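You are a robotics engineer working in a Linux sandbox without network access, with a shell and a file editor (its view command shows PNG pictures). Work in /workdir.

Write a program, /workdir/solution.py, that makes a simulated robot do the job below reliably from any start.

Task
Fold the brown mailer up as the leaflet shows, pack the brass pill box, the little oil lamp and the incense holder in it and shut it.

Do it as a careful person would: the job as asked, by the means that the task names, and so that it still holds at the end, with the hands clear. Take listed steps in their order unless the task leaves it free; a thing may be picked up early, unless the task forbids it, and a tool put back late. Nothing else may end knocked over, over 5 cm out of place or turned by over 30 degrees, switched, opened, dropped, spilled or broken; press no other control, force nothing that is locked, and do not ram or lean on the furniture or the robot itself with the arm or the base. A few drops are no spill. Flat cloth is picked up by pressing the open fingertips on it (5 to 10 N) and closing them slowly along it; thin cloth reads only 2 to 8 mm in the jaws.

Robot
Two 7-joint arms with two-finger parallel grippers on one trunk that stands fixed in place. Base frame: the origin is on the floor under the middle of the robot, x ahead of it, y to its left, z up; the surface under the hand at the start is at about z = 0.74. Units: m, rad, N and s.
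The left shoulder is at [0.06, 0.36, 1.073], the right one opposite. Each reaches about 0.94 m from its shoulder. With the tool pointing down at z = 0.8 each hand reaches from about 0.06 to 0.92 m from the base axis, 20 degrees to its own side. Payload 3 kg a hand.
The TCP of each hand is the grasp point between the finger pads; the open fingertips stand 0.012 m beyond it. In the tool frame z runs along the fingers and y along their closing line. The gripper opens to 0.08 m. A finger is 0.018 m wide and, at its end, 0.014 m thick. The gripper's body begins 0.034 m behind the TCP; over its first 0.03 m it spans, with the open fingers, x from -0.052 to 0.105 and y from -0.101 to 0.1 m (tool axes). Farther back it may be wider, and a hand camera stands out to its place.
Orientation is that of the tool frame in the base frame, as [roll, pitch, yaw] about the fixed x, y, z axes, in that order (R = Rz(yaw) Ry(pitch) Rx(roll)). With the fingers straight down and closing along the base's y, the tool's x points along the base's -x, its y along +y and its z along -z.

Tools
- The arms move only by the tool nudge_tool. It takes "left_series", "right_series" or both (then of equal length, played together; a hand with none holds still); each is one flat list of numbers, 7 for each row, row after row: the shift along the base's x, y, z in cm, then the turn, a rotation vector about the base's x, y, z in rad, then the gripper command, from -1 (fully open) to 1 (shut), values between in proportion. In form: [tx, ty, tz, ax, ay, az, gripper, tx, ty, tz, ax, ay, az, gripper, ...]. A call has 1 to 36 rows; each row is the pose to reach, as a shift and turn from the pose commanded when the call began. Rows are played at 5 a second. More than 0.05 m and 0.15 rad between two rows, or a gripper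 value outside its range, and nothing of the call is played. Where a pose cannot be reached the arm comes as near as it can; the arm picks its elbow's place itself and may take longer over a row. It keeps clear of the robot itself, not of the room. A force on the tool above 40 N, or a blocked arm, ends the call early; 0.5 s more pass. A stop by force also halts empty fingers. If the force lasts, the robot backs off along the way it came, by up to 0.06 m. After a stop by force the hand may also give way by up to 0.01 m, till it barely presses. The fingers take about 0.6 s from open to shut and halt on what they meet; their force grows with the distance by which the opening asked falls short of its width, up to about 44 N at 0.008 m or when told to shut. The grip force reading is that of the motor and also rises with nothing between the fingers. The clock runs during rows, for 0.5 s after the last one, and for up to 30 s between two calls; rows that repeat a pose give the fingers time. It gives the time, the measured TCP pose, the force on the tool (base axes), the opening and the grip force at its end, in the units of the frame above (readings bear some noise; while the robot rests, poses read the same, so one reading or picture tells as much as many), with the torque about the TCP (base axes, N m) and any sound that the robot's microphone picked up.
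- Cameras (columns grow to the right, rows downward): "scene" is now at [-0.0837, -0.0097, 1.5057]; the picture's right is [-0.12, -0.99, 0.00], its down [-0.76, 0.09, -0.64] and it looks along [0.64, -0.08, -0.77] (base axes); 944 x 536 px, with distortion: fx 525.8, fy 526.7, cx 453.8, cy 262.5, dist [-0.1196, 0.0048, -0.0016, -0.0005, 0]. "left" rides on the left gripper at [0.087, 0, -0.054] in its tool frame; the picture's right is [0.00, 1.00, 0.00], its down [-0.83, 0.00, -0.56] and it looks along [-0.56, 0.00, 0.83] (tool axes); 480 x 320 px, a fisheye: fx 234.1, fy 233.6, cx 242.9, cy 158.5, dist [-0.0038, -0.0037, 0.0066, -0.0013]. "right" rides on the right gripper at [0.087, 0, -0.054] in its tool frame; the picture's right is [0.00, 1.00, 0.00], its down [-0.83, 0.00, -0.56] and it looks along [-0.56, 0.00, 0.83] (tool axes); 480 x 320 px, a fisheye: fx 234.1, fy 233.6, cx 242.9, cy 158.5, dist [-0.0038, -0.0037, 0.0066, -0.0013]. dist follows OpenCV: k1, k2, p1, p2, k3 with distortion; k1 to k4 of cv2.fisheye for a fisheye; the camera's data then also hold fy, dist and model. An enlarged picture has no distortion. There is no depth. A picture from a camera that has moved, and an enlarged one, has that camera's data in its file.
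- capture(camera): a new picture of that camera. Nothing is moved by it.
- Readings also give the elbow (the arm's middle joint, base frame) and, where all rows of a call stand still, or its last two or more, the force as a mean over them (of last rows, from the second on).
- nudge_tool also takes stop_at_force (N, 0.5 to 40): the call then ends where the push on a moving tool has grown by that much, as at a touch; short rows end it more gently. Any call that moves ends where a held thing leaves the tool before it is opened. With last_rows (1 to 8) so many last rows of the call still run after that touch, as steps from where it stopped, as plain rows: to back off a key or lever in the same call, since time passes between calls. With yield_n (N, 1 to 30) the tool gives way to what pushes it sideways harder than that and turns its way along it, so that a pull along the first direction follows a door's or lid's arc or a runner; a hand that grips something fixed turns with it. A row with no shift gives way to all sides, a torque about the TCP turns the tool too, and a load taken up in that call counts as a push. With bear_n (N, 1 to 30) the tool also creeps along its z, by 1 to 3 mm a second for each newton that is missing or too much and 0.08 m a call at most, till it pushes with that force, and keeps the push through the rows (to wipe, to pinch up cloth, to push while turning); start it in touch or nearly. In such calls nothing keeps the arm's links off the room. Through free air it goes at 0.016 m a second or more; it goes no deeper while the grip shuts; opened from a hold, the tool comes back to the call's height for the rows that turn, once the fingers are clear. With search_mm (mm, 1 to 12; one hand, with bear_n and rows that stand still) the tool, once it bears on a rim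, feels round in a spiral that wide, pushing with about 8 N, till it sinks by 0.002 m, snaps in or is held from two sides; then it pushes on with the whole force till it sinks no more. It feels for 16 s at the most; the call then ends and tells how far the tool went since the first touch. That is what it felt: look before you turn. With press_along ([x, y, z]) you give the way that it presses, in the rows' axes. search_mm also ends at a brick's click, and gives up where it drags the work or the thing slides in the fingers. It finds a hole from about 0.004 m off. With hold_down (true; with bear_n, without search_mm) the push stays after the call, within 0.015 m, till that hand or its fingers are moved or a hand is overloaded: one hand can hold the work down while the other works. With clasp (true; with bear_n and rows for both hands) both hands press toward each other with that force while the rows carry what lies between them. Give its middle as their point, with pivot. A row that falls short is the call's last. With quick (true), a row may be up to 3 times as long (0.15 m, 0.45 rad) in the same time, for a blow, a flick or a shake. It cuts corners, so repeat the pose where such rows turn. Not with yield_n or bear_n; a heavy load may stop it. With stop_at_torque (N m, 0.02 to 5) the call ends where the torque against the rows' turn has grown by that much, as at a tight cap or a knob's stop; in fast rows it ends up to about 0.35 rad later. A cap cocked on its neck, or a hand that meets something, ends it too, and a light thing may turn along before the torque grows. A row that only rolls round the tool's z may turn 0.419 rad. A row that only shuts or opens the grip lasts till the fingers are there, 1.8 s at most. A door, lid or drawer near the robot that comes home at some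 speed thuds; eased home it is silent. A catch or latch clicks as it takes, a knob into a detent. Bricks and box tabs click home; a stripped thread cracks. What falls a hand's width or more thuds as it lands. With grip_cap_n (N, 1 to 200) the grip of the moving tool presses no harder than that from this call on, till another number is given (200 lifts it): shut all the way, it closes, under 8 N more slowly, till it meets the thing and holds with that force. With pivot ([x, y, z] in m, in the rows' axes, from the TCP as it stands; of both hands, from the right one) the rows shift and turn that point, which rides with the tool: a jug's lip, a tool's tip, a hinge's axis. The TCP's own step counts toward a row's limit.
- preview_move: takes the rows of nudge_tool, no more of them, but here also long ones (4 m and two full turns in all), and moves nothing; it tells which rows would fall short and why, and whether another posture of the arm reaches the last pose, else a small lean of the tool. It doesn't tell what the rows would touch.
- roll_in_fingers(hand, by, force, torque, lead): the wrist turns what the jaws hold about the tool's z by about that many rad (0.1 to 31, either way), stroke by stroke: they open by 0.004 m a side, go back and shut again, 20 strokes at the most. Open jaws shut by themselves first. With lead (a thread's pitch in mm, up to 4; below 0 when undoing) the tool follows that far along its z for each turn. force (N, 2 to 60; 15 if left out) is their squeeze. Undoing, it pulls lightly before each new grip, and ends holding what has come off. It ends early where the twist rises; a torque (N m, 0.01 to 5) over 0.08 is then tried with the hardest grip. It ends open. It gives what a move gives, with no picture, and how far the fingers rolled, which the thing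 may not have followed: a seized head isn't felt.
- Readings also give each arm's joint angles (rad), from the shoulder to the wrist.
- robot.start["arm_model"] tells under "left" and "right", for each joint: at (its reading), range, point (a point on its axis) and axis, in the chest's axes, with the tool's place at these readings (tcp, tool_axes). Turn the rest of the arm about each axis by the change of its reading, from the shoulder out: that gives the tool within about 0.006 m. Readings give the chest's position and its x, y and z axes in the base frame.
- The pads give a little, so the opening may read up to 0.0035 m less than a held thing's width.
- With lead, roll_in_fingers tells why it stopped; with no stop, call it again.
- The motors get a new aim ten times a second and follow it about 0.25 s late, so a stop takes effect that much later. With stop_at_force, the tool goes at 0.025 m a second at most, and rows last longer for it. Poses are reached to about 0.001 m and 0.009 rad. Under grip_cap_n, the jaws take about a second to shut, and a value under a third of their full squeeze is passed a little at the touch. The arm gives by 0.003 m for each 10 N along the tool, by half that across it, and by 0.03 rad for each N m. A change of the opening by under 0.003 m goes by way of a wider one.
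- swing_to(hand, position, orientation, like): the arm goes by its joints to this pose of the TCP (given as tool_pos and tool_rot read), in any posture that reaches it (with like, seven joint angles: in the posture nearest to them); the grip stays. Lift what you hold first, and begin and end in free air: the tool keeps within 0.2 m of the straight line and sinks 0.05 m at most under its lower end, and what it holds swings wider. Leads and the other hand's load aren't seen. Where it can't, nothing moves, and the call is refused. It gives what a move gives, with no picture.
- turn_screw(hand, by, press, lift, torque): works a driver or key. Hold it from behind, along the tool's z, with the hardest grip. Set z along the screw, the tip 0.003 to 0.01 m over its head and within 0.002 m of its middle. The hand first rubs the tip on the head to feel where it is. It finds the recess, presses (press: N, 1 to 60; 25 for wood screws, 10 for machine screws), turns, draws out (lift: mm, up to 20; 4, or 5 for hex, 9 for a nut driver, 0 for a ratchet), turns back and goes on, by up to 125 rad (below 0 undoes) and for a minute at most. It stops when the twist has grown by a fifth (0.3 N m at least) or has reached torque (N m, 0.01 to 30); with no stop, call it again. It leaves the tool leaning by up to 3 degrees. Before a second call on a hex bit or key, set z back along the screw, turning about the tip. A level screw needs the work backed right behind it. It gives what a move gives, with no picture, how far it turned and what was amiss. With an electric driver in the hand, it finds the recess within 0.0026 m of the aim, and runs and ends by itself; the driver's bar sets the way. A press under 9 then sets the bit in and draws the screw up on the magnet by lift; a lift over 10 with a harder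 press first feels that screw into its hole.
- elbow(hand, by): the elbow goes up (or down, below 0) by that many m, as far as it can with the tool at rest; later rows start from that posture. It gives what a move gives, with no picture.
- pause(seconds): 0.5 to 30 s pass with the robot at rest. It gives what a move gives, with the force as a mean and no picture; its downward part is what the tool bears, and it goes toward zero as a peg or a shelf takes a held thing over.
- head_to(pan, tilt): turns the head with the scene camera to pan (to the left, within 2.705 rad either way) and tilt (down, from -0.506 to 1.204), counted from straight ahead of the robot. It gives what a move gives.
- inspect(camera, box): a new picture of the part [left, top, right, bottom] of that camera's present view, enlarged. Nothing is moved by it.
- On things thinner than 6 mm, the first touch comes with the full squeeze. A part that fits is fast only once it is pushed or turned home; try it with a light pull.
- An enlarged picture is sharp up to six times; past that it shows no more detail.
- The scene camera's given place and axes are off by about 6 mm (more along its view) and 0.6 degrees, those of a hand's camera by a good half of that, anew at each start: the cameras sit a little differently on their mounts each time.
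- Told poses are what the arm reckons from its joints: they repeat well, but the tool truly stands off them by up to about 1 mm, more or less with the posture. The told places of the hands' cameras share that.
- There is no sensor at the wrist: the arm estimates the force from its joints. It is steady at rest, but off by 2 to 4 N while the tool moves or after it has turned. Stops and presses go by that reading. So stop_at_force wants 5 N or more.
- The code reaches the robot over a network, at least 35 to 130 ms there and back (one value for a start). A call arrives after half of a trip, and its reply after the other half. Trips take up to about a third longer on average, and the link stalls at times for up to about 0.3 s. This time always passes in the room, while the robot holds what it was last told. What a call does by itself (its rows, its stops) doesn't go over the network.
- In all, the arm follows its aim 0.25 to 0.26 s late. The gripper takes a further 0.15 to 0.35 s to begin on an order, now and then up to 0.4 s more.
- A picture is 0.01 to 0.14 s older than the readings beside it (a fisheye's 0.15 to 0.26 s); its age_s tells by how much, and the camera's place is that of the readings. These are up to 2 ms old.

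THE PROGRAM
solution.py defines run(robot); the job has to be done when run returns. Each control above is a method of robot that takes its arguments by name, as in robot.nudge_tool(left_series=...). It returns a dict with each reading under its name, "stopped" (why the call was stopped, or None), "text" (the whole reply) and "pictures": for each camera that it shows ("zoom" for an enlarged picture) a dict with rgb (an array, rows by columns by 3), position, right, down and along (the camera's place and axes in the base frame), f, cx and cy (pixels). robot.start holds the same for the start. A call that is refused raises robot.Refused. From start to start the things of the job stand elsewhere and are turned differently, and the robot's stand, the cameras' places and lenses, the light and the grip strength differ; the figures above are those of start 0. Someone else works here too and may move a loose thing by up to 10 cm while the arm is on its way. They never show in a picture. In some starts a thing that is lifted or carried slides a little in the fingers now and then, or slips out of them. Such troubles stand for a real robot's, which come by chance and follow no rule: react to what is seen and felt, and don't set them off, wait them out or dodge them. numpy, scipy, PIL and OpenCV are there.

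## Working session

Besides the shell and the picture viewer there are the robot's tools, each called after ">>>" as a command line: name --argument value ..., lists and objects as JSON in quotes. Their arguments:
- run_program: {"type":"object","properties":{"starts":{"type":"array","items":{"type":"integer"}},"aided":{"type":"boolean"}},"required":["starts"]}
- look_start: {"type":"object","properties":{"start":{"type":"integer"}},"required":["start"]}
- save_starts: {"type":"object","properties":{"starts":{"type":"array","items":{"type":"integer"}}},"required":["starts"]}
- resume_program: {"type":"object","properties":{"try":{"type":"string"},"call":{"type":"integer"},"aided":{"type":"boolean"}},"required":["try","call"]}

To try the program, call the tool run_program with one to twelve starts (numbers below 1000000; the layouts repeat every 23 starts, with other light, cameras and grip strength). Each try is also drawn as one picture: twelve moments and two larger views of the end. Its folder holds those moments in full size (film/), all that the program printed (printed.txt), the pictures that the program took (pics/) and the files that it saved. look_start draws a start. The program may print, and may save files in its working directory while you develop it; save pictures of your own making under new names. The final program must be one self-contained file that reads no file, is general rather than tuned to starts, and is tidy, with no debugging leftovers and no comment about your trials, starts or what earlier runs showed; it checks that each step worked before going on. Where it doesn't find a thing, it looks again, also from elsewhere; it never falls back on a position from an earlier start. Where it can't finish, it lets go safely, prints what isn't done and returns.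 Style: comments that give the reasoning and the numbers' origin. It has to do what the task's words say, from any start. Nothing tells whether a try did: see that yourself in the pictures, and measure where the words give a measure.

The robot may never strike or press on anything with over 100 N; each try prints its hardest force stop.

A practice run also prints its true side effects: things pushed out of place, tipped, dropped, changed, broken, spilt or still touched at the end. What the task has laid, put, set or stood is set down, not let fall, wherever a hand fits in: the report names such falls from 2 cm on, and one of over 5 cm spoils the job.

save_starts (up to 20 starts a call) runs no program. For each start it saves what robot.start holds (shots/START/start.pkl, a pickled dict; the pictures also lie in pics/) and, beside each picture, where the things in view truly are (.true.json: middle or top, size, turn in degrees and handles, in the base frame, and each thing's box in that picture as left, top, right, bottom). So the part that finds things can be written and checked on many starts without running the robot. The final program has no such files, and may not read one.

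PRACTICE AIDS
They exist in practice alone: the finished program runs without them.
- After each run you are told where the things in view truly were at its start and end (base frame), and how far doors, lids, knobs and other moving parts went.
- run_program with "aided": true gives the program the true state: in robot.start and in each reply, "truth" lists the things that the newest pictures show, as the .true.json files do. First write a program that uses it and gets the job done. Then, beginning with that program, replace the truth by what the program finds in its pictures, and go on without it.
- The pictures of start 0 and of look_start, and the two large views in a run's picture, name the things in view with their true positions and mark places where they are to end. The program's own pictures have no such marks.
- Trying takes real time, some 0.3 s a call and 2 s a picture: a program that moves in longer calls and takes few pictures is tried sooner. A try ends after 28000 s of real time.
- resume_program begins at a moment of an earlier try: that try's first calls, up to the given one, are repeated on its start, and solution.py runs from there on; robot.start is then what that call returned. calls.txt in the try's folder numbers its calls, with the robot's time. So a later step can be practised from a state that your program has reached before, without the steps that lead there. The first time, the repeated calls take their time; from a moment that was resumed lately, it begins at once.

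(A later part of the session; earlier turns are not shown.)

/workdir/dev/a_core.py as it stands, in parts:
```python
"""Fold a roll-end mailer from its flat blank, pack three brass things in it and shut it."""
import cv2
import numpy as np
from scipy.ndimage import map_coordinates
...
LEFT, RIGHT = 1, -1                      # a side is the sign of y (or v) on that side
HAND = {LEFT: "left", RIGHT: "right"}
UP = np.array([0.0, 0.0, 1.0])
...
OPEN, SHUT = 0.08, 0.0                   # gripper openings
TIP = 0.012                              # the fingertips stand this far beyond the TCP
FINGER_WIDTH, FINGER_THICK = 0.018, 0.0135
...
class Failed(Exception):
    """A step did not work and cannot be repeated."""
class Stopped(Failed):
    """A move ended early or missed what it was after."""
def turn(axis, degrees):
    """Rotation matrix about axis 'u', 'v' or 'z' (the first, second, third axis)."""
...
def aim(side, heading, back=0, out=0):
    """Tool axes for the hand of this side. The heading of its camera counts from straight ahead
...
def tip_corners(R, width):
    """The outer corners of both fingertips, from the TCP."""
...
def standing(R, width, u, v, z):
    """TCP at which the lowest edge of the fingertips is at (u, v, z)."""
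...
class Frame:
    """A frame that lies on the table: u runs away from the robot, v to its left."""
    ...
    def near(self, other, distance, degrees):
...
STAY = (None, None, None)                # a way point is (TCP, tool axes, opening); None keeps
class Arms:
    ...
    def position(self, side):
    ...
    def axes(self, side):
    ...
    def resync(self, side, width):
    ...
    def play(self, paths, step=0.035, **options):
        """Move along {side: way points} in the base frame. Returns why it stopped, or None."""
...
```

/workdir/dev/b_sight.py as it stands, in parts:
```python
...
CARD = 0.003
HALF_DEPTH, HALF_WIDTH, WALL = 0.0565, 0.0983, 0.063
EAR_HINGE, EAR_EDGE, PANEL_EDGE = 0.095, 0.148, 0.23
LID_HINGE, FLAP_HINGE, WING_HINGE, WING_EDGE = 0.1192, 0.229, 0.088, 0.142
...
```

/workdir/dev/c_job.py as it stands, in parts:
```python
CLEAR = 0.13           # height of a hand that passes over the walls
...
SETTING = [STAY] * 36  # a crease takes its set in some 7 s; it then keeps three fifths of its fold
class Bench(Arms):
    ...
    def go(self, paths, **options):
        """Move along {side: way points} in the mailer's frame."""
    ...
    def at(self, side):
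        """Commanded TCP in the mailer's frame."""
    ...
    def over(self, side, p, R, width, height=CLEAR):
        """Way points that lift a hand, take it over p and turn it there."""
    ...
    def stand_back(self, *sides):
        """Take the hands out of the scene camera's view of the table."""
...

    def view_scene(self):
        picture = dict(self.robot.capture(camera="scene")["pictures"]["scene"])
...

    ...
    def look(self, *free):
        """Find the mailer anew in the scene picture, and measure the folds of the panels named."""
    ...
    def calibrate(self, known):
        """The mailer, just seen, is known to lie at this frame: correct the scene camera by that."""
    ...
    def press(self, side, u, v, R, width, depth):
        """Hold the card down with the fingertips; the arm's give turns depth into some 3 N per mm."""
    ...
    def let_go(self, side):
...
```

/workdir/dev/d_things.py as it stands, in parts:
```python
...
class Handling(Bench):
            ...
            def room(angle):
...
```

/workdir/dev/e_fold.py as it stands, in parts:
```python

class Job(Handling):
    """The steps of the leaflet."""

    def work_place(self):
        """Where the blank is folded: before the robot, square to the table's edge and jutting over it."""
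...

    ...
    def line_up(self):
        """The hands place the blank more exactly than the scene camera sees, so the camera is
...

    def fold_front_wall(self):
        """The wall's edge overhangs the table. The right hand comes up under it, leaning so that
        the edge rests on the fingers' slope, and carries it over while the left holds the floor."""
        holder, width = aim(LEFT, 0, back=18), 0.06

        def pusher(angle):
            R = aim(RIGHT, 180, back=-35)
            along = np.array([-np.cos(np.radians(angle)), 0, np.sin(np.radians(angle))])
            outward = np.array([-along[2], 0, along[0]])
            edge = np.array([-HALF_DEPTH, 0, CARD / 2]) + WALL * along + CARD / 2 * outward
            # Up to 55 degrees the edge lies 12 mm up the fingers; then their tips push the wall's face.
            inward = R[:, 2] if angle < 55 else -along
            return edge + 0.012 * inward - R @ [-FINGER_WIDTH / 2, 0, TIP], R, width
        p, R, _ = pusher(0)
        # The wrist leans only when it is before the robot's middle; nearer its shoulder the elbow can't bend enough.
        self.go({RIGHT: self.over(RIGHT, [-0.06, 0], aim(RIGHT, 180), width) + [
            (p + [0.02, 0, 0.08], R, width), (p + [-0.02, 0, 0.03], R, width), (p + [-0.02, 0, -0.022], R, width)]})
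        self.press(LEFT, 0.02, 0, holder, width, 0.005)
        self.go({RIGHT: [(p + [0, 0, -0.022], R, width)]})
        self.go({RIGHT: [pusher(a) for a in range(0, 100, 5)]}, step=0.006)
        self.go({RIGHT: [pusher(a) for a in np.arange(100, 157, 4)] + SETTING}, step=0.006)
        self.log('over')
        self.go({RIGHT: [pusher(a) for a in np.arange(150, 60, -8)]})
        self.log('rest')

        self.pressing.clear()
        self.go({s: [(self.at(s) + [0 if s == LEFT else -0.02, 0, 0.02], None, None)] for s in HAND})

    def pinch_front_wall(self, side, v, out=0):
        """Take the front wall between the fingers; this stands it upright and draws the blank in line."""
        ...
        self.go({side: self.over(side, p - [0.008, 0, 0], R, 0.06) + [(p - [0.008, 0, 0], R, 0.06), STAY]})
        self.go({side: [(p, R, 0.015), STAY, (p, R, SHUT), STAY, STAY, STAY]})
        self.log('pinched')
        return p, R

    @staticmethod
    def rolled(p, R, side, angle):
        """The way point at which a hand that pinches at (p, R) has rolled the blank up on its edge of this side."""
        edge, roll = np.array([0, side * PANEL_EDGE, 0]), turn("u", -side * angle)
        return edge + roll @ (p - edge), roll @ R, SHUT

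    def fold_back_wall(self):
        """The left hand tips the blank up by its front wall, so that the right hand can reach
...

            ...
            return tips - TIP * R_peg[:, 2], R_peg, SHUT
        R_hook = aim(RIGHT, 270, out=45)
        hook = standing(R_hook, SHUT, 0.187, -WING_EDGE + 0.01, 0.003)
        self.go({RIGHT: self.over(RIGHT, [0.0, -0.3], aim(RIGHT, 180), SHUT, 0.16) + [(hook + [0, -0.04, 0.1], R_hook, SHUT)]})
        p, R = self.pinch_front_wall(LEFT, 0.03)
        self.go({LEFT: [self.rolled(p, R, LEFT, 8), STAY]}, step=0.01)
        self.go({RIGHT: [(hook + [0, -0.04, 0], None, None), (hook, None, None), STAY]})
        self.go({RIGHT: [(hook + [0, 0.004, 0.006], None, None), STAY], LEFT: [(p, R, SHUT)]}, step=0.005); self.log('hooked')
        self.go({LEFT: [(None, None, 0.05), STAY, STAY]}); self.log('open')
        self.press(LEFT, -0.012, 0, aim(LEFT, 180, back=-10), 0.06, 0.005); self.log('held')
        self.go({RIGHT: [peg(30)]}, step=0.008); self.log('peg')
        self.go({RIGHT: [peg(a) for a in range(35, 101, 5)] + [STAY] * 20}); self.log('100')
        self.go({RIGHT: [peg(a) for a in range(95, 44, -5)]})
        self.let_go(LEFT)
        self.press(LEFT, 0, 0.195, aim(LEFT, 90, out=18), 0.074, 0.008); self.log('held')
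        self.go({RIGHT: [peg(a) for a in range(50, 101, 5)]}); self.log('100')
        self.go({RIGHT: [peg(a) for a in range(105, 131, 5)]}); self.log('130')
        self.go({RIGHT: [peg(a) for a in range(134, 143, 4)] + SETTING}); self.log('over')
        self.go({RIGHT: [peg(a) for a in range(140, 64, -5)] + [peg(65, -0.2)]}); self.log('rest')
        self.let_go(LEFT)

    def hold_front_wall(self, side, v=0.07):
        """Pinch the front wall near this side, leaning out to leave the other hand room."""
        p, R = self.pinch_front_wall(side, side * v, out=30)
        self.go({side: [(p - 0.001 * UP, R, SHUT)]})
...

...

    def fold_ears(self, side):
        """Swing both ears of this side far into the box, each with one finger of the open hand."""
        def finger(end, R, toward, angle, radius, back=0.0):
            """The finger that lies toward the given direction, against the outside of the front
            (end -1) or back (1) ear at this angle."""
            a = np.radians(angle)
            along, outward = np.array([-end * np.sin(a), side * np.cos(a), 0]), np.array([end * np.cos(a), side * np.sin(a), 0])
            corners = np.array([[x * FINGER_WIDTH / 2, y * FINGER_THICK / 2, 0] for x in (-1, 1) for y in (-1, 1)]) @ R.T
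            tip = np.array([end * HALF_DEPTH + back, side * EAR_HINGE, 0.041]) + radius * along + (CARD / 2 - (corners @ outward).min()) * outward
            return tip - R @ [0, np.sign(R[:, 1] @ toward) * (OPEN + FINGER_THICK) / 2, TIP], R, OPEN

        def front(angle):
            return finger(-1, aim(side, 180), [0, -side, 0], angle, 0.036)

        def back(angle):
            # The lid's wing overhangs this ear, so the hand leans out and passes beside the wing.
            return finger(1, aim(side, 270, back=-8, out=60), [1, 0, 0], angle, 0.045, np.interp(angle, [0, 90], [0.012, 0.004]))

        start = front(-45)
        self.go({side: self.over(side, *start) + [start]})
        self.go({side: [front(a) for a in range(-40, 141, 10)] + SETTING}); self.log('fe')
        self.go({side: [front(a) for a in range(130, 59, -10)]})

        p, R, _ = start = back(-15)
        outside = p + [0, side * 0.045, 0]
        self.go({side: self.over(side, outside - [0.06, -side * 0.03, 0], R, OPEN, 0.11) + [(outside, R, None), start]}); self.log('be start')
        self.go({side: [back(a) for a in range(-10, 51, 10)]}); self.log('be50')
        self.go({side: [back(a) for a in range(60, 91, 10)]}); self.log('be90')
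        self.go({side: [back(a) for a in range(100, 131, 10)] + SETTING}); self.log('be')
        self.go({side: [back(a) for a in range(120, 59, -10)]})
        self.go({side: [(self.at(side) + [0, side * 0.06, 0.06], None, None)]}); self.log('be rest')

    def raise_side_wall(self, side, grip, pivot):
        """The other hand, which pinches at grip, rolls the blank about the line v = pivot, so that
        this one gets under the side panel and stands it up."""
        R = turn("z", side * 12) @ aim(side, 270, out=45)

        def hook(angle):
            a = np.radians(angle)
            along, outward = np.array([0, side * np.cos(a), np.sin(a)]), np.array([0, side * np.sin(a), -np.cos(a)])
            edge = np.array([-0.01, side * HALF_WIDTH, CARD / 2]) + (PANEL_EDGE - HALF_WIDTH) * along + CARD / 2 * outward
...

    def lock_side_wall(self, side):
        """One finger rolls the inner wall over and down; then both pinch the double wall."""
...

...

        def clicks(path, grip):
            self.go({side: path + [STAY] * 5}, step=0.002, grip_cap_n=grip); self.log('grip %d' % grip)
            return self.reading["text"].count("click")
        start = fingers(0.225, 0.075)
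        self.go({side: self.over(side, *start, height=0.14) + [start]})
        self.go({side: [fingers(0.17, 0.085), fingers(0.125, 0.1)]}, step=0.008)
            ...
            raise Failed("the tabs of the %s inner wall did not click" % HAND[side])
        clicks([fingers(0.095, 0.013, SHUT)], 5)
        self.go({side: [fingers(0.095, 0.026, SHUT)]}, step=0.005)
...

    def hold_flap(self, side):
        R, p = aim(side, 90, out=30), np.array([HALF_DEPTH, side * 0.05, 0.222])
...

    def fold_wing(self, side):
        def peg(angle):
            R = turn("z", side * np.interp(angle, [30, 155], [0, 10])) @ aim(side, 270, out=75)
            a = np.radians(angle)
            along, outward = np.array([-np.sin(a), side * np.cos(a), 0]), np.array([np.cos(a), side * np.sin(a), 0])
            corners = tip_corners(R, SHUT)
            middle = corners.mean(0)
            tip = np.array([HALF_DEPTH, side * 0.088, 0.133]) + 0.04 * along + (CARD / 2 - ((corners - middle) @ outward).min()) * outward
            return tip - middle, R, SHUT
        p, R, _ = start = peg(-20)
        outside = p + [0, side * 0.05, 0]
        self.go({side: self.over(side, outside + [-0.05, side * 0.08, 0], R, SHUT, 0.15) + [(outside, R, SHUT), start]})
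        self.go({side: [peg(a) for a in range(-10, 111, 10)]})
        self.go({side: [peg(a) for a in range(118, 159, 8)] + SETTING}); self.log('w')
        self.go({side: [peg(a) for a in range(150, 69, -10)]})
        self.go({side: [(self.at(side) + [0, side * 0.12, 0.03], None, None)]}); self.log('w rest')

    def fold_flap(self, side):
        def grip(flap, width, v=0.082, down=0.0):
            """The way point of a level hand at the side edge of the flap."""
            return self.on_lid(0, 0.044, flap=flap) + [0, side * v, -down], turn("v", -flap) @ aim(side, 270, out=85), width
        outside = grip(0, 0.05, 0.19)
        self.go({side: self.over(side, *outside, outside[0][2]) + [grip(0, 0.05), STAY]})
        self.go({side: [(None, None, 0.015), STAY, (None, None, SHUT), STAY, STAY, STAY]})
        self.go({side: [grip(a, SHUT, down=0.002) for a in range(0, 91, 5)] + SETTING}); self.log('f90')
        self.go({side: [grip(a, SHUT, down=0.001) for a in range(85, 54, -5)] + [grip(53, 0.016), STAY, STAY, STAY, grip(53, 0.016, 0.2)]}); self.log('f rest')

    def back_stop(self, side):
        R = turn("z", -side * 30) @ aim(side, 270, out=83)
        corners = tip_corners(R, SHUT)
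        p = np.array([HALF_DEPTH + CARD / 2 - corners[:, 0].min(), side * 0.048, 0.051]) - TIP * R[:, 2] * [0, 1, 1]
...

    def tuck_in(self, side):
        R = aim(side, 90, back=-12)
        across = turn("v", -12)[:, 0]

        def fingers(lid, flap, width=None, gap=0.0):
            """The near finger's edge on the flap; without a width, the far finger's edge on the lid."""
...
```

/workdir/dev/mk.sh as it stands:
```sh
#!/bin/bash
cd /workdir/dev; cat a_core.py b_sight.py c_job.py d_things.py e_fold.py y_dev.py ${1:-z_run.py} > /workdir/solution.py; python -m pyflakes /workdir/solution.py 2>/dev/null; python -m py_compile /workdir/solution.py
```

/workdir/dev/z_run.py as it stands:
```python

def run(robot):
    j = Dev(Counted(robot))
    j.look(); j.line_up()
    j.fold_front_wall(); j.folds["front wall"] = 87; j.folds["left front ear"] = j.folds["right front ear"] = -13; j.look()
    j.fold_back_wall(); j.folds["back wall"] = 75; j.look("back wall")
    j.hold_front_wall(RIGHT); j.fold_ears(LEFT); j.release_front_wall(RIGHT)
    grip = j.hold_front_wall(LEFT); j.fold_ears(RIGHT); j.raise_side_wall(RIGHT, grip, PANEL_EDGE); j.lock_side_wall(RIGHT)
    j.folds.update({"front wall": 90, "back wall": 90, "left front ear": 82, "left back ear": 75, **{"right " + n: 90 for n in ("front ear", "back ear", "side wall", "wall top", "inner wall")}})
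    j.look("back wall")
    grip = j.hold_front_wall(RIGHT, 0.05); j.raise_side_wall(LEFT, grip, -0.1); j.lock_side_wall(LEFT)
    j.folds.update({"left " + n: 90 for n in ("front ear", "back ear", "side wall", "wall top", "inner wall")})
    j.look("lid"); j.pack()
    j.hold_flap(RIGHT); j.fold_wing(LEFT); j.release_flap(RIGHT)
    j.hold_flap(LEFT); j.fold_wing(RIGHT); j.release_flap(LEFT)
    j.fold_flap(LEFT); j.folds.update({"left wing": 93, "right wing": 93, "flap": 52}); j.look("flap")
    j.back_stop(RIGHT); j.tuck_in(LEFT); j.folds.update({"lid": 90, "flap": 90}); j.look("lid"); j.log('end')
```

```bash
cd /workdir/dev
python - <<'EOF'
s=open('e_fold.py').read()
s=s.replace('''class Job(Handling):
    """The steps of the leaflet."""''','''class Folding(Handling):
    """The moves that fold the mailer. Creases spring back to three fifths of their largest fold,
    so each is folded well beyond where it is to stay."""''')
a=s.index("    def fold_front_wall(self):")
b=s.index("    def pinch_front_wall(")
s=s[:a]+'''    def fold_front_wall(self):
        """The wall's edge overhangs the table. The right hand comes up under it, leaning so that
        the edge rests on the fingers' slope, and carries it over while the left holds the floor."""
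        R, width = aim(RIGHT, 180, back=-35), 0.06      # the open fingers span the thumb notch

        def pusher(angle):
            along = np.array([-np.cos(np.radians(angle)), 0, np.sin(np.radians(angle))])
            outward = np.array([-along[2], 0, along[0]])
            edge = np.array([-HALF_DEPTH, 0, CARD / 2]) + WALL * along + CARD / 2 * outward
            # Up to 55 degrees the edge lies 12 mm up the fingers; then their tips push the wall's face.
            inward = R[:, 2] if angle < 55 else -along
            return edge + 0.012 * inward - R @ [-FINGER_WIDTH / 2, 0, TIP], R, width
        flat = self.folds.get("front wall", 0) < 25     # else there is room under its edge already
        if flat and not self.box.near(self.work_place(), 0.006, 2):
            self.line_up()
        first = 0 if flat else 20
        p = pusher(first)[0] - flat * 0.022 * UP
        # The wrist leans only before the robot's middle; nearer its shoulder the elbow can't bend enough.
        self.go({RIGHT: self.over(RIGHT, [-0.06, 0], aim(RIGHT, 180), width) + [
            (p + [0.02, 0, 0.1], R, width), (p + [-0.02, 0, 0.05], R, width), (p + [-0.02, 0, 0], R, width)]})
        self.press(LEFT, 0.02, 0, aim(LEFT, 0, back=18), width, 0.005)
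        self.go({RIGHT: [(p, R, width)]})
        self.go({RIGHT: [pusher(a) for a in (*range(first, 100, 5), *range(100, 157, 4))] + SETTING}, step=0.006); self.log('over')
        self.go({RIGHT: [pusher(a) for a in range(150, 60, -8)]})
        self.let_go(LEFT)
        self.go({RIGHT: [(self.at(RIGHT) + [-0.01, 0, 0.03], None, None), (np.array([-0.09, -0.03, CLEAR]), aim(RIGHT, 180), None)],
                 LEFT: [(self.at(LEFT) + 0.07 * UP, None, None), (np.array([0.02, 0.25, CLEAR]), aim(LEFT, 60), None)]})

'''+s[b:]
s=s.replace('''        self.go({side: [(p, R, 0.015), STAY, (p, R, SHUT), STAY, STAY, STAY]})
        self.log('pinched')
        return p, R''','''        self.pinch(side, p, R)
        return p, R''')
s=s.replace('''    def pinch_front_wall(''','''    def pinch(self, side, p, R):
        """Shut the fingers on a single layer of card at (p, R)."""
        self.go({side: [(p, R, 0.015), STAY, (p, R, SHUT)] + [STAY] * 4})
        if not 0.0015 < self.width(side) < 0.005:
            raise Stopped("the fingers missed the card")

    def pinch_front_wall(''')
a=s.index("        R_hook = aim(RIGHT, 270, out=45)")
b=s.index("    def hold_front_wall(")
s=s[:a]+'''        R_hook = aim(RIGHT, 270, out=45)
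        hook = standing(R_hook, SHUT, 0.187, -WING_EDGE + 0.01, 0.003)
        self.go({RIGHT: self.over(RIGHT, [0.0, -0.3], aim(RIGHT, 180), SHUT, 0.16) + [(hook + [0, -0.04, 0.1], R_hook, SHUT)]})
        if self.folds.get("back wall", 0) < 35:
            p, R = self.pinch_front_wall(LEFT, 0.03)
            self.go({LEFT: [self.rolled(p, R, PANEL_EDGE, -8), STAY]}, step=0.01)
            self.go({RIGHT: [(hook + [0, -0.04, 0], None, None), (hook, None, None), STAY]})
            self.go({RIGHT: [peg(30), STAY], LEFT: [(p, R, SHUT)]}, step=0.008); self.log('peg')
            self.go({LEFT: [(None, None, 0.05), STAY, STAY]})
            # The fresh crease is stiff, and only a hand on the floor keeps the blank from tipping.
            self.press(LEFT, -0.012, 0, aim(LEFT, 180, back=-10), 0.06, 0.005)
            self.go({RIGHT: [peg(a) for a in range(35, 101, 5)] + [STAY] * 20}); self.log('100')
            self.go({RIGHT: [peg(a) for a in range(95, 34, -5)]})
            self.let_go(LEFT)
        else:
            self.go({RIGHT: [peg(30, -0.18), peg(30)]})
        # Beyond upright the lid sweeps over the floor, so the side panel is held instead.
        self.press(LEFT, 0, 0.2, aim(LEFT, 90, out=18), 0.074, 0.008)
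        self.go({RIGHT: [peg(a) for a in (*range(40, 131, 5), 134, 138, 142)] + SETTING}); self.log('over')
        self.go({RIGHT: [peg(a) for a in range(140, 64, -5)] + [peg(65, -0.2)]})
        self.let_go(LEFT)

'''+s[b:]
a=s.index("    @staticmethod\n    def rolled(")
b=s.index("    def fold_back_wall(")
s=s[:a]+'''    @staticmethod
    def rolled(p, R, pivot, angle):
        """The way point at which a hand that pinches at (p, R) has rolled the blank about the line v = pivot."""
        edge, roll = np.array([0, pivot, 0]), turn("u", angle)
        return edge + roll @ (p - edge), roll @ R, SHUT

'''+s[b:]
a=s.index("    def fold_ears(")
b=s.index("    def lock_side_wall(")
s=s[:a]+'''    def fold_ears(self, side):
        """Swing both ears of this side far into the box, each with one finger of the open hand."""
        def finger(end, R, toward, angle, radius, back=0.0):
            """The finger that lies toward the given direction, against the outside of the front
            (end -1) or back (1) ear at this angle."""
            a = np.radians(angle)
            along, outward = np.array([-end * np.sin(a), side * np.cos(a), 0]), np.array([end * np.cos(a), side * np.sin(a), 0])
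            corners = np.array([[x * FINGER_WIDTH / 2, y * FINGER_THICK / 2, 0] for x in (-1, 1) for y in (-1, 1)]) @ R.T
            tip = np.array([end * HALF_DEPTH + back, side * EAR_HINGE, 0.041]) + radius * along + (CARD / 2 - (corners @ outward).min()) * outward
            return tip - R @ [0, np.sign(R[:, 1] @ toward) * (OPEN + FINGER_THICK) / 2, TIP], R, OPEN

        def front(angle):
            return finger(-1, aim(side, 180), [0, -side, 0], angle, 0.036)

        def back(angle):
            # The lid's wing overhangs this ear, so the hand leans out and passes beside the wing.
            return finger(1, aim(side, 270, back=-8, out=60), [1, 0, 0], angle, 0.045, np.interp(angle, [0, 90], [0.012, 0.004]))
        self.hold_front_wall(-side)
        start = front(-45)
        self.go({side: self.over(side, *start) + [start]})
        self.go({side: [front(a) for a in range(-40, 141, 10)] + SETTING}); self.log('fe')
        self.go({side: [front(a) for a in range(130, 59, -10)]})
        p, R, _ = start = back(-15)
        outside = p + [0, side * 0.045, 0]
        self.go({side: self.over(side, outside - [0.06, -side * 0.03, 0], R, OPEN, 0.11) + [(outside, R, None), start]})
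        self.go({side: [back(a) for a in range(-10, 131, 10)] + SETTING}); self.log('be')
        self.go({side: [back(a) for a in range(120, 59, -10)] + [(back(60)[0] + [0, side * 0.06, 0.06], None, None)]})
        self.release_front_wall(-side)

    def raise_side_wall(self, side):
        """The other hand rolls the blank by its front wall, so that this one gets under the side
        panel and stands it up."""
        R = turn("z", side * 12) @ aim(side, 270, out=45)

        def hook(angle):
            a = np.radians(angle)
            along, outward = np.array([0, side * np.cos(a), np.sin(a)]), np.array([0, side * np.sin(a), -np.cos(a)])
            edge = np.array([-0.01, side * HALF_WIDTH, CARD / 2]) + (PANEL_EDGE - HALF_WIDTH) * along + CARD / 2 * outward
            return edge + 0.015 * (R[:, 2] if angle < 45 else -along) - R @ [FINGER_WIDTH / 2, 0, TIP], R, SHUT
        p, R_grip = self.hold_front_wall(-side)
        outside = hook(11)[0] + [0, side * 0.035, 0]
        # It rolls on its far edge till the near one is 0.04 m up.
        far_edge = HALF_WIDTH if self.folds.get(HAND[-side] + " side wall", 0) > 45 else PANEL_EDGE
        self.go({side: self.over(side, outside, R, SHUT) + [(outside, R, SHUT)]})
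        self.go({-side: [self.rolled(p, R_grip, -side * far_edge, side * np.degrees(0.04 / (PANEL_EDGE + far_edge))), STAY]}, step=0.01)
        self.go({side: [hook(11), STAY]}, step=0.01)
        self.go({-side: [(p - 0.001 * UP, R_grip, SHUT)], side: [hook(20)]}, step=0.005); self.log('hooked')
        self.go({side: [hook(a) for a in range(25, 96, 5)] + [STAY] * 25}); self.log('95')
        self.go({side: [hook(a) for a in range(90, 44, -9)] + [(hook(45)[0] + [0, side * 0.04, 0.02], None, None)]})
        self.release_front_wall(-side)

'''+s[b:]
s=s.replace('''    def hold_front_wall(self, side, v=0.07):
        """Pinch the front wall near this side, leaning out to leave the other hand room."""
        p, R = self.pinch_front_wall(side, side * v, out=30)''','''    def hold_front_wall(self, side):
        """Pinch the front wall near this side, leaning out to leave the other hand room."""
        walled = self.folds.get(HAND[side] + " side wall", 0) > 45
        p, R = self.pinch_front_wall(side, side * (0.05 if walled else 0.07), out=30)''')
s=s.replace('''        start = fingers(0.225, 0.075)
''','''        self.hold_front_wall(-side)
        start = fingers(0.225, 0.075)
''')
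s=s.replace('''            self.go({side: path + [STAY] * 5}, step=0.002, grip_cap_n=grip); self.log('grip %d' % grip)
            return''','''            with suppress(Stopped):                     # a press that is too hard just ends early
                self.go({side: path + [STAY] * 5}, step=0.002, grip_cap_n=grip)
            self.log('grip %d' % grip)
            return''')
s=s.replace("clicks([fingers(0.095, 0.013, SHUT)], 5)","clicks([fingers(0.095, 0.0135, SHUT)], 5)")
a=s.index("    def hold_flap(")
b=s.index("    def fold_flap(")
s=s[:a]+'''    def fold_wing(self, side):
        """The other hand holds the upright lid by the top of its flap; a level peg sweeps the wing in."""
        def peg(angle):
            # Turned farther toward the robot, the arm's elbow would meet the trunk.
            R = turn("z", side * np.interp(angle, [30, 155], [0, 10])) @ aim(side, 270, out=75)
            a = np.radians(angle)
            along, outward = np.array([-np.sin(a), side * np.cos(a), 0]), np.array([np.cos(a), side * np.sin(a), 0])
            corners = tip_corners(R, SHUT)
            middle = corners.mean(0)
            tip = np.array([HALF_DEPTH, side * WING_HINGE, 0.133]) + 0.04 * along + (CARD / 2 - ((corners - middle) @ outward).min()) * outward
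            return tip - middle, R, SHUT
        R_grip, grip = aim(-side, 90, out=30), np.array([HALF_DEPTH, -side * 0.05, 0.222])
        above = grip - 0.08 * R_grip[:, 2]
        self.go({-side: self.over(-side, above - [0.05, side * 0.12, 0], R_grip, 0.06, above[2]) + [(above, R_grip, 0.06), (grip, R_grip, 0.06)]})
        self.pinch(-side, grip, R_grip)
        self.go({-side: [(grip - 0.001 * UP, R_grip, SHUT)]})
        self.pressing.add(-side)
        p, R, _ = start = peg(-20)
        outside = p + [0, side * 0.05, 0]
        self.go({side: self.over(side, outside + [-0.05, side * 0.08, 0], R, SHUT, 0.15) + [(outside, R, SHUT), start]})
        self.go({side: [peg(a) for a in (*range(-10, 111, 10), *range(118, 159, 8))] + SETTING}); self.log('wing')
        self.go({side: [peg(a) for a in range(150, 69, -10)] + [(peg(70)[0] + [0, side * 0.12, 0.03], None, None)]})
        self.pressing.clear()
        self.go({-side: [(None, None, 0.04), STAY, STAY, (above, None, None), (above - [0.03, side * 0.14, 0], None, None)]})

'''+s[b:]
s=s.replace('''    def fold_flap(self, side):
''','''    def fold_flap(self, side):
        """Pinch the flap from the side and turn it to a right angle only: it is to stay springy,
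        since its push against the front wall holds the lid shut."""
''')
s=s.replace('''        self.go({side: [(None, None, 0.015), STAY, (None, None, SHUT), STAY, STAY, STAY]})
        self.go({side: [grip(a''','''        self.pinch(side, *grip(0, SHUT)[:2])
        self.go({side: [grip(a''')
s=s.replace('''    def back_stop(self, side):
''','''    def back_stop(self, side):
        """Hold a level hand behind the back wall, as the box is light enough to slide away."""
''')
s=s.replace('''    def tuck_in(self, side):
        R =''','''    def tuck_in(self, side):
        """One hand spans lid and flap. It bends the flap beyond square while it lowers the lid,
        so that the flap's edge passes inside the front wall, and then presses the lid home."""
        self.back_stop(-side)
        R =''')
open('e_fold.py','w').write(s)

s=open('a_core.py').read()
s=s.replace('import cv2\n','from contextlib import suppress\nfrom functools import partial\n\nimport cv2\n')
open('a_core.py','w').write(s)

s=open('c_job.py').read()
s=s.replace('''    def view_scene(self):''','''    def withdraw(self):
        """After a mishap: let go and draw both hands back along their fingers."""
        self.pressing.clear()
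        for side in HAND:
            self.resync(side, min(OPEN, self.width(side) + 0.025))
        self.play({side: [STAY] * 5 for side in HAND}, grip_cap_n=200)
        for side in HAND:
            self.play({side: [(self.position(side) - 0.07 * self.axes(side)[:, 2], None, None)]}, step=0.015)

    def view_scene(self):''')
open('c_job.py','w').write(s)

open('f_flow.py','w').write('''

class Job(Folding):
    """The steps in the leaflet's order. A look at the mailer checks each of them."""

    def attempt(self, move, expected, least):
        """Make the move, which should leave the expected folds, till the panels named in least
        are seen folded at least that far."""
        for _ in range(3):
            try:
                move()
            except Stopped as why:
                print("trying again:", why)
                self.withdraw()
            self.folds.update(expected)
            self.look(*least)
            if all(self.folds[name] >= angle for name, angle in least.items()):
                return
        raise Failed("it springs back or is missed")

    def find(self):
        self.look()
        self.line_up()

    def front_wall(self):
        # Folding it far over presses its ears on the side panels, which bends them back a little.
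        self.attempt(self.fold_front_wall, {"front wall": 87, "left front ear": -13, "right front ear": -13}, {"front wall": 70})

    def back_wall(self):
        self.attempt(self.fold_back_wall, {"back wall": 75}, {"back wall": 64})

    def ears(self):
        for side, hand in HAND.items():
            self.attempt(partial(self.fold_ears, side), {hand + " front ear": 82, hand + " back ear": 75},
                         {hand + " back ear": 50, "back wall": 0})

    def side_wall(self, side):
        wall, ears = HAND[side] + " side wall", [HAND[side] + " front ear", HAND[side] + " back ear"]
        self.attempt(partial(self.raise_side_wall, side), {wall: 48}, {wall: 38, "back wall": 0})
        self.lock_side_wall(side)
        self.folds.update(dict.fromkeys([wall, HAND[side] + " wall top", HAND[side] + " inner wall", "front wall", "back wall", *ears], 90))
        self.look(wall)
        if self.folds[wall] < 78:
            raise Failed("the wall has sprung open")
        self.folds[wall] = 90

    def wings(self):
        for side, hand in HAND.items():
            self.attempt(partial(self.fold_wing, side), {hand + " wing": 93}, {hand + " wing": 75, "lid": -45})

    def flap(self):
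        self.attempt(partial(self.fold_flap, LEFT), {"flap": 52}, {"flap": 35, "lid": -45})

    def lid(self):
        self.attempt(partial(self.tuck_in, LEFT), {"lid": 90, "flap": 90}, {"lid": 84})

    def steps(self):
        return [("lining up the blank", self.find), ("the front wall", self.front_wall), ("the back wall", self.back_wall),
                ("the ears", self.ears), ("the right wall", partial(self.side_wall, RIGHT)),
                ("the left wall", partial(self.side_wall, LEFT)), ("packing", self.pack), ("the wings", self.wings),
                ("the flap", self.flap), ("shutting the lid", self.lid)]
''')
open('z_final.py','w').write('''

def run(robot):
    job = Job(robot)
    steps = job.steps()
    for done, (_, step) in enumerate(steps):
        try:
            step()
        except (Failed, robot.Refused) as why:
            print("Gave up:", why, "- not done:", ", ".join(name for name, _ in steps[done:]))
            with suppress(Failed, robot.Refused):
                job.withdraw()
                job.stand_back(LEFT, RIGHT)
            return
    print("The mailer is folded, packed and shut.")
''')
open('z_run.py','w').write('''

STAGE = [{}, {}, {"front wall": 87, "left front ear": -13, "right front ear": -13}, {"back wall": 75},
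         {"left front ear": 82, "right front ear": 82, "left back ear": 75, "right back ear": 75, "back wall": 70},
         {"front wall": 90, "back wall": 90, **{"right " + n: 90 for n in ("front ear", "back ear", "side wall", "wall top", "inner wall")}},
         {"left " + n: 90 for n in ("front ear", "back ear", "side wall", "wall top", "inner wall")}, {}, {"left wing": 93, "right wing": 93}, {"flap": 52}]


def run(robot, first=FIRST, n=CALL):
    j = Dev(Counted(robot, n))
    if first:
        for d in STAGE[:first + 1]: j.folds.update(d)
        j.box = Frame(0.5, 0, 0); j.look(); m = j.truth['brown mailer']; j.calibrate(Frame(*m['centre'][:2], m['yaw'] + 90))
    for name, step in j.steps()[first:LAST]:
        print('==', name, '#%d' % j.robot.n)
        try:
            step()
        except Failed as why:
            import traceback
            print('FAILED', name, why, '#%d' % j.robot.n, [f.name + ':%d' % f.lineno for f in traceback.extract_tb(why.__traceback__)][2:]); j.log('failed'); return
    j.log('end')
''')
open('mk.sh','w').write('''#!/bin/bash
# mk.sh [first step] [call] [last step] [runfile]
cd /workdir/dev; (cat a_core.py b_sight.py c_job.py d_things.py e_fold.py f_flow.py y_dev.py; printf '\\n\\nFIRST, CALL, LAST = %s, %s, %s\\n' ${1:-0} ${2:-0} ${3:-99}; cat ${4:-z_run.py}) > /workdir/solution.py; python -m py_compile /workdir/solution.py
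''')
EOF
./mk.sh 1 81
```

```text
(no output)
```

>>> resume_program --try "046_start17" --call 81 --aided true

```text
start 17: the program ran to its end; ended at 835 s after 233 calls; force stops 0; side effects: none; picture: runs/053_start17/film.png
truly, at the start (base frame, m): brown mailer middle [0.445, 0.047, 0.741], turned -77.0 degrees; brass pill box middle [0.493, 0.33, 0.751], turned -109.0 degrees; brown mailer inside top [0.448, 0.048, 0.743], turned -77.0 degrees; little oil lamp middle [0.636, -0.243, 0.75], turned 165.0 degrees; incense holder middle [0.405, -0.184, 0.751], turned 43.0 degrees; brown mailer right inner wall middle [0.49, -0.147, 0.741], turned to 0.0 degrees (shut 90.0, open 0.0); brown mailer right wall top middle [0.482, -0.113, 0.741], turned to 0.0 degrees (shut 90.0, open 0.0); brown mailer right outer wall middle [0.474, -0.079, 0.741], turned to -0.0 degrees (shut 90.0, open 0.0); brown mailer left back ear middle [0.501, 0.184, 0.741], turned to 0.0 degrees (shut 90.0, open 0.0); brown mailer left wall top middle [0.407, 0.208, 0.741], turned to 0.0 degrees (shut 90.0, open 0.0); brown mailer left outer wall middle [0.415, 0.174, 0.741], turned to -0.0 degrees (shut 90.0, open 0.0); brown mailer right back ear middle [0.556, -0.05, 0.741], turned to 0.0 degrees (shut 90.0, open 0.0); brown mailer left inner wall middle [0.399, 0.241, 0.741], turned to 0.0 degrees (shut 90.0, open 0.0); brown mailer right front ear middle [0.388, -0.09, 0.741], turned to -0.0 degrees (shut 90.0, open 0.0); brown mailer left lid wing middle [0.589, 0.194, 0.741], turned to 0.0 degrees (shut 90.0, open 0.0); brown mailer back wall middle [0.53, 0.067, 0.741], turned to -0.0 degrees (shut 90.0, open 0.0)
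truly, at the end (base frame, m): brown mailer middle [0.454, 0.009, 0.741], turned -87.0 degrees; brass pill box middle [0.462, 0.047, 0.754], turned -110.0 degrees; little oil lamp middle [0.469, -0.026, 0.753], turned 92.0 degrees; incense holder middle [0.434, 0.008, 0.754], turned 12.0 degrees; lantern column middle [0.562, -0.78, 0.8], turned -90.0 degrees; lantern column middle [0.562, -0.83, 0.8], turned -90.0 degrees; lantern column middle [0.562, -0.88, 0.8], turned -90.0 degrees; pierced brass panel middle [0.698, -0.803, 0.799], turned -30.0 degrees; brown mailer left wall top middle [0.448, 0.104, 0.805], turned to 88.7 degrees (shut 90.0, open 0.0); brown mailer left lid wing middle [0.447, 0.094, 0.824], turned to 93.2 degrees (shut 90.0, open 0.0); brown mailer left outer wall middle [0.448, 0.107, 0.773], turned to 89.6 degrees (shut 90.0, open 0.0)
truly, parts that move: brown mailer right inner wall turns from 90 (shut) to 0 (open) degrees: 0 at the start, -0.1 to 110.3 on the way, 91.1 at the end; brown mailer right wall top turns from 90 (shut) to 0 (open) degrees: 0 at the start, -0.1 to 99.1 on the way, 88.2 at the end; brown mailer right outer wall turns from 90 (shut) to 0 (open) degrees: -0 at the start, -0 to 90.4 on the way, 89.6 at the end; brown mailer left back ear turns from 90 (shut) to 0 (open) degrees: 0 at the start, -1.2 to 128.2 on the way, 89.5 at the end; brown mailer left wall top turns from 90 (shut) to 0 (open) degrees: 0 at the start, -0.6 to 99 on the way, 88.7 at the end; brown mailer left outer wall turns from 90 (shut) to 0 (open) degrees: -0 at the start, -0 to 90.4 on the way, 89.6 at the end; brown mailer right back ear turns from 90 (shut) to 0 (open) degrees: 0 at the start, -1.2 to 129.2 on the way, 89.5 at the end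; brown mailer left inner wall turns from 90 (shut) to 0 (open) degrees: 0 at the start, 0 to 109.3 on the way, 90.6 at the end
,1.1,0.3 left side wall=90 #206
== packing #206
exam oil lamp True [0.655, -0.329] cam [-2.9, 1.0] err [-3.4, -3.1]
seen 0.448,0.011,3.9 share 0.78 err -1.1,1.5,-0.1 #212
exam incense holder True [0.518, -0.327] cam [-1.9, -1.0] err [-0.6, -0.2]
gripped incense holder | l F-1,0,-1 w77 r F0,3,-1 w39 | box 1,-2 y0  #219
trying again: stopped in row 9 (right hand): the held thing left the tool; the commanded pose is now the measured one
seen 0.449,0.010,4.2 share 0.78 err 0.1,1.3,0.2 #226
exam incense holder True [0.474, -0.259] cam [-1.9, -1.3] err [-0.8, 0.4]
gripped incense holder | l F-1,1,1 w77 r F2,1,0 w39 | box 0,-1 y0  #233
down | l F-1,2,1 w77 r F0,-2,-1 w39 | box 0,-1 y0  #237
seen 0.448,0.011,3.9 share 0.79 err -1.2,1.6,-0.1 #242
exam oil lamp True [0.654, -0.329] cam [-3.2, 1.3] err [-3.7, -3.3]
gripped oil lamp | l F0,0,1 w77 r F-1,-1,2 w41 | box 1,-2 y0  #249
down | l F0,0,0 w77 r F1,1,0 w41 | box 1,-2 y0  #253
seen 0.448,0.010,4.0 share 0.80 err -1.2,1.4,0.0 #258
exam pill box True [0.512, 0.329] cam [-1.0, -2.8] err [-0.0, -1.7]
gripped pill box | l F0,1,0 w44 r F-1,0,0 w80 | box 1,-1 y0  #265
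down | l F1,0,0 w44 r F-1,0,0 w80 | box 1,-1 y0  #269
seen 0.448,0.010,4.1 share 0.80 err -0.9,1.3,0.1 #274
== the wings #274
wing | l F-3,6,-1 w0 r F0,-1,3 w3 | box -1,-3 y1  llw=158 lid=-2 tf=1 #280
seen 0.447,0.009,4.7 share 0.98 err 0.4,1.2,0.7 left wing=96 lid=1 #284
wing | l F-1,2,1 w3 r F0,-5,0 w0 | box -1,0 y-1  llw=93 rlw=158 #290
seen 0.447,0.010,5.0 share 0.99 err 1.2,1.6,1.0 right wing=98 lid=1 #294
== the flap #294
f90 | l F-4,5,2 w2 r F0,-2,-1 w80 | box 6,-1 y-2  lid=4 rlw=94 tf=86 #298
f rest | l F-4,2,0 w16 r F0,-2,-1 w80 | box 6,-1 y-2  lid=1 tf=49 #299
seen 0.453,0.010,3.4 share 0.99 err 0.3,1.0,0.4 flap=49 lid=2 #301
== shutting the lid #301
backstop | l F0,2,0 w80 r F2,-3,0 w0 | box 0,-1 y0  #302
36/80 | l F0,0,3 w60 r F1,-5,0 w0 | box 0,-1 y0  lid=38 tf=74 #304
44/100 | l F-4,-1,2 w45 r F2,-6,0 w0 | box 2,-1 y1  lid=48 tf=92 #305
53/113 | l F-4,-2,2 w48 r F2,-6,0 w0 | box 2,-1 y1  lid=56 tf=107 #306
65/110 | l F-2,1,5 w61 r F2,-6,-1 w0 | box 2,-1 y1  lid=62 #307
let go | l F2,-1,1 w80 r F1,-6,-1 w0 | box 1,-1 y0  tf=88 #308
80 | l F0,0,4 w80 r F1,-7,-1 w0 | box 1,-1 y0  lid=81 tf=63 #309
91 | l F-1,3,12 w80 r F2,-7,-1 w0 | box 1,-1 y0  lid=85 tf=55 #310
up | l F0,-1,-1 w80 r F2,-7,-1 w0 | box 1,-1 y0  lid=57 tf=60 #311
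seen 0.455,0.010,3.8 share 1.00 err 0.6,1.3,0.8 lid=130 #314
end | l F2,0,0 w80 r F0,-2,0 w80 | box -1,-1 y-1  #314
```

```bash
cd /workdir; cat runs/053*/printed.txt | head -70
```

```text
seen 0.465,-0.008,1.2 share 0.19 err 20.1,-8.8,0.2 #83
seen 0.438,-0.008,1.1 share 0.80 err -7.2,-9.5,0.1 #83
== the front wall #84
over | l F2,0,8 w60 r F-6,-5,19 w60 | box 3,-1 y0  fw=150 lfe=-39 rfe=-39 #91
seen 0.448,0.000,1.0 share 0.99 err 0.8,-0.6,-0.0 front wall=80 #96
== the back wall #96
peg | l F-2,1,-1 w3 r F3,-6,1 w0 | box -2,1 y1 t17 fw=107 lfe=-18 rfe=-18 rlw=5 #102
100 | l F0,2,14 w59 r F6,-5,1 w0 | box -5,5 y1  bw=93 fw=88 lfe=-16 lid=6 rlw=14 #106
over | l F-6,0,23 w74 r F4,-6,2 w0 | box -5,5 y1  rlw=11 #112
seen 0.444,0.005,2.5 share 0.89 err 0.8,0.2,0.5 back wall=79 #116
== the ears #116
fe | l F0,3,0 w80 r F1,-2,1 w3 | box 1,-1 y0  fw=90 lfe=140 #122
be | l F-2,7,0 w80 r F2,-4,2 w3 | box 2,-2 y-1  bw=90 lbe=128 lfe=82 #126
seen 0.445,0.006,3.1 share 0.89 err 1.3,0.7,0.1 left back ear=77 back wall=78 #130
fe | l F-3,2,-1 w3 r F3,-2,0 w78 | box 0,0 y0  lbe=75 rfe=140 rlw=7 #136
be | l F-1,3,1 w3 r F4,-8,0 w78 | box 2,1 y1 t1 rbe=129 rfe=82 #140
seen 0.446,0.006,3.4 share 0.90 err 0.8,0.9,0.4 right back ear=79 back wall=78 #144
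== the right wall #144
hooked | l F-2,3,6 w3 r F2,-6,0 w0 | box 1,0 y0  bw=74 rbe=76 riw=7 row=14 rwt=8 #151
95 | l F-1,1,4 w3 r F2,-7,-1 w0 | box 0,0 y0  rbe=91 rfe=90 row=90 #153
seen 0.447,0.007,3.4 share 0.87 err 0.7,0.7,0.4 right side wall=50 back wall=73 #157
55 | l F-1,3,-1 w3 r F1,-4,3 w35 | box 1,0 y1  rbe=94 riw=18 rwt=39 #163
propped | l F-1,1,0 w0 r F1,-2,3 w36 | box -1,4 y2  bw=90 rbe=90 riw=15 rlw=4 tf=3 #166
135 | l F-2,0,-1 w0 r F2,-3,3 w37 | box -4,-3 y4  lid=3 riw=43 rwt=99 #167
pinch | l F-1,0,-1 w0 r F1,-1,0 w9 | box 1,1 y1  lid=5 riw=110 rwt=70 #168
grip 7 | l F0,0,-2 w0 r F-1,-5,23 w10 | box 0,2 y1  riw=98 rwt=83 heard: click, click #169
grip 5 | l F0,0,-2 w0 r F-1,-5,24 w10 | box 0,2 y1  riw=91 rwt=89 #170
free | l F0,-1,-2 w0 r F2,-1,1 w34 | box 0,1 y1  lid=1 #173
seen 0.446,0.009,3.7 share 0.80 err -1.1,1.1,-0.3 right side wall=89 #175
== the left wall #175
hooked | l F-1,5,-1 w0 r F0,-2,1 w3 | box 1,-2 y-1  liw=8 low=12 lwt=9 #182
95 | l F0,4,2 w0 r F1,0,1 w3 | box 1,-2 y0  lbe=90 lfe=90 liw=6 low=90 lwt=6 #184
seen 0.447,0.009,4.2 share 0.95 err 0.4,0.6,0.2 left side wall=49 back wall=87 #188
55 | l F0,4,2 w36 r F3,0,3 w3 | box 1,-1 y0  liw=20 lwt=36 #194
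propped | l F-1,2,2 w36 r F2,0,1 w0 | box -2,-5 y-2  liw=18 lid=6 #197
135 | l F-1,2,3 w37 r F1,0,0 w0 | box -5,4 y-5  liw=43 lwt=99 lid=3 #198
pinch | l F-1,1,3 w9 r F1,-1,1 w0 | box 2,-1 y0  liw=109 lwt=71 lid=7 #199
grip 7 | l F-1,3,22 w10 r F1,-1,0 w0 | box 1,-1 y0  liw=94 lwt=86 heard: click, click #200
grip 5 | l F-4,5,28 w10 r F1,-1,0 w0 | box 1,-1 y0  liw=91 lwt=90 #201
free | l F-1,0,0 w34 r F3,1,1 w0 | box 2,0 y0  lid=1 #204
seen 0.448,0.010,4.3 share 0.79 err -0.6,1.1,0.3 left side wall=90 #206
== packing #206
exam oil lamp True [0.655, -0.329] cam [-2.9, 1.0] err [-3.4, -3.1]
seen 0.448,0.011,3.9 share 0.78 err -1.1,1.5,-0.1 #212
exam incense holder True [0.518, -0.327] cam [-1.9, -1.0] err [-0.6, -0.2]
gripped incense holder | l F-1,0,-1 w77 r F0,3,-1 w39 | box 1,-2 y0  #219
trying again: stopped in row 9 (right hand): the held thing left the tool; the commanded pose is now the measured one
seen 0.449,0.010,4.2 share 0.78 err 0.1,1.3,0.2 #226
exam incense holder True [0.474, -0.259] cam [-1.9, -1.3] err [-0.8, 0.4]
gripped incense holder | l F-1,1,1 w77 r F2,1,0 w39 | box 0,-1 y0  #233
down | l F-1,2,1 w77 r F0,-2,-1 w39 | box 0,-1 y0  #237
seen 0.448,0.011,3.9 share 0.79 err -1.2,1.6,-0.1 #242
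exam oil lamp True [0.654, -0.329] cam [-3.2, 1.3] err [-3.7, -3.3]
gripped oil lamp | l F0,0,1 w77 r F-1,-1,2 w41 | box 1,-2 y0  #249
down | l F0,0,0 w77 r F1,1,0 w41 | box 1,-2 y0  #253
seen 0.448,0.010,4.0 share 0.80 err -1.2,1.4,0.0 #258
exam pill box True [0.512, 0.329] cam [-1.0, -2.8] err [-0.0, -1.7]
gripped pill box | l F0,1,0 w44 r F-1,0,0 w80 | box 1,-1 y0  #265
down | l F1,0,0 w44 r F-1,0,0 w80 | box 1,-1 y0  #269
seen 0.448,0.010,4.1 share 0.80 err -0.9,1.3,0.1 #274
== the wings #274
wing | l F-3,6,-1 w0 r F0,-1,3 w3 | box -1,-3 y1  llw=158 lid=-2 tf=1 #280
seen 0.447,0.009,4.7 share 0.98 err 0.4,1.2,0.7 left wing=96 lid=1 #284
wing | l F-1,2,1 w3 r F0,-5,0 w0 | box -1,0 y-1  llw=93 rlw=158 #290
seen 0.447,0.010,5.0 share 0.99 err 1.2,1.6,1.0 right wing=98 lid=1 #294
== the flap #294
f90 | l F-4,5,2 w2 r F0,-2,-1 w80 | box 6,-1 y-2  lid=4 rlw=94 tf=86 #298
f rest | l F-4,2,0 w16 r F0,-2,-1 w80 | box 6,-1 y-2  lid=1 tf=49 #299
seen 0.453,0.010,3.4 share 0.99 err 0.3,1.0,0.4 flap=49 lid=2 #301
== shutting the lid #301
```

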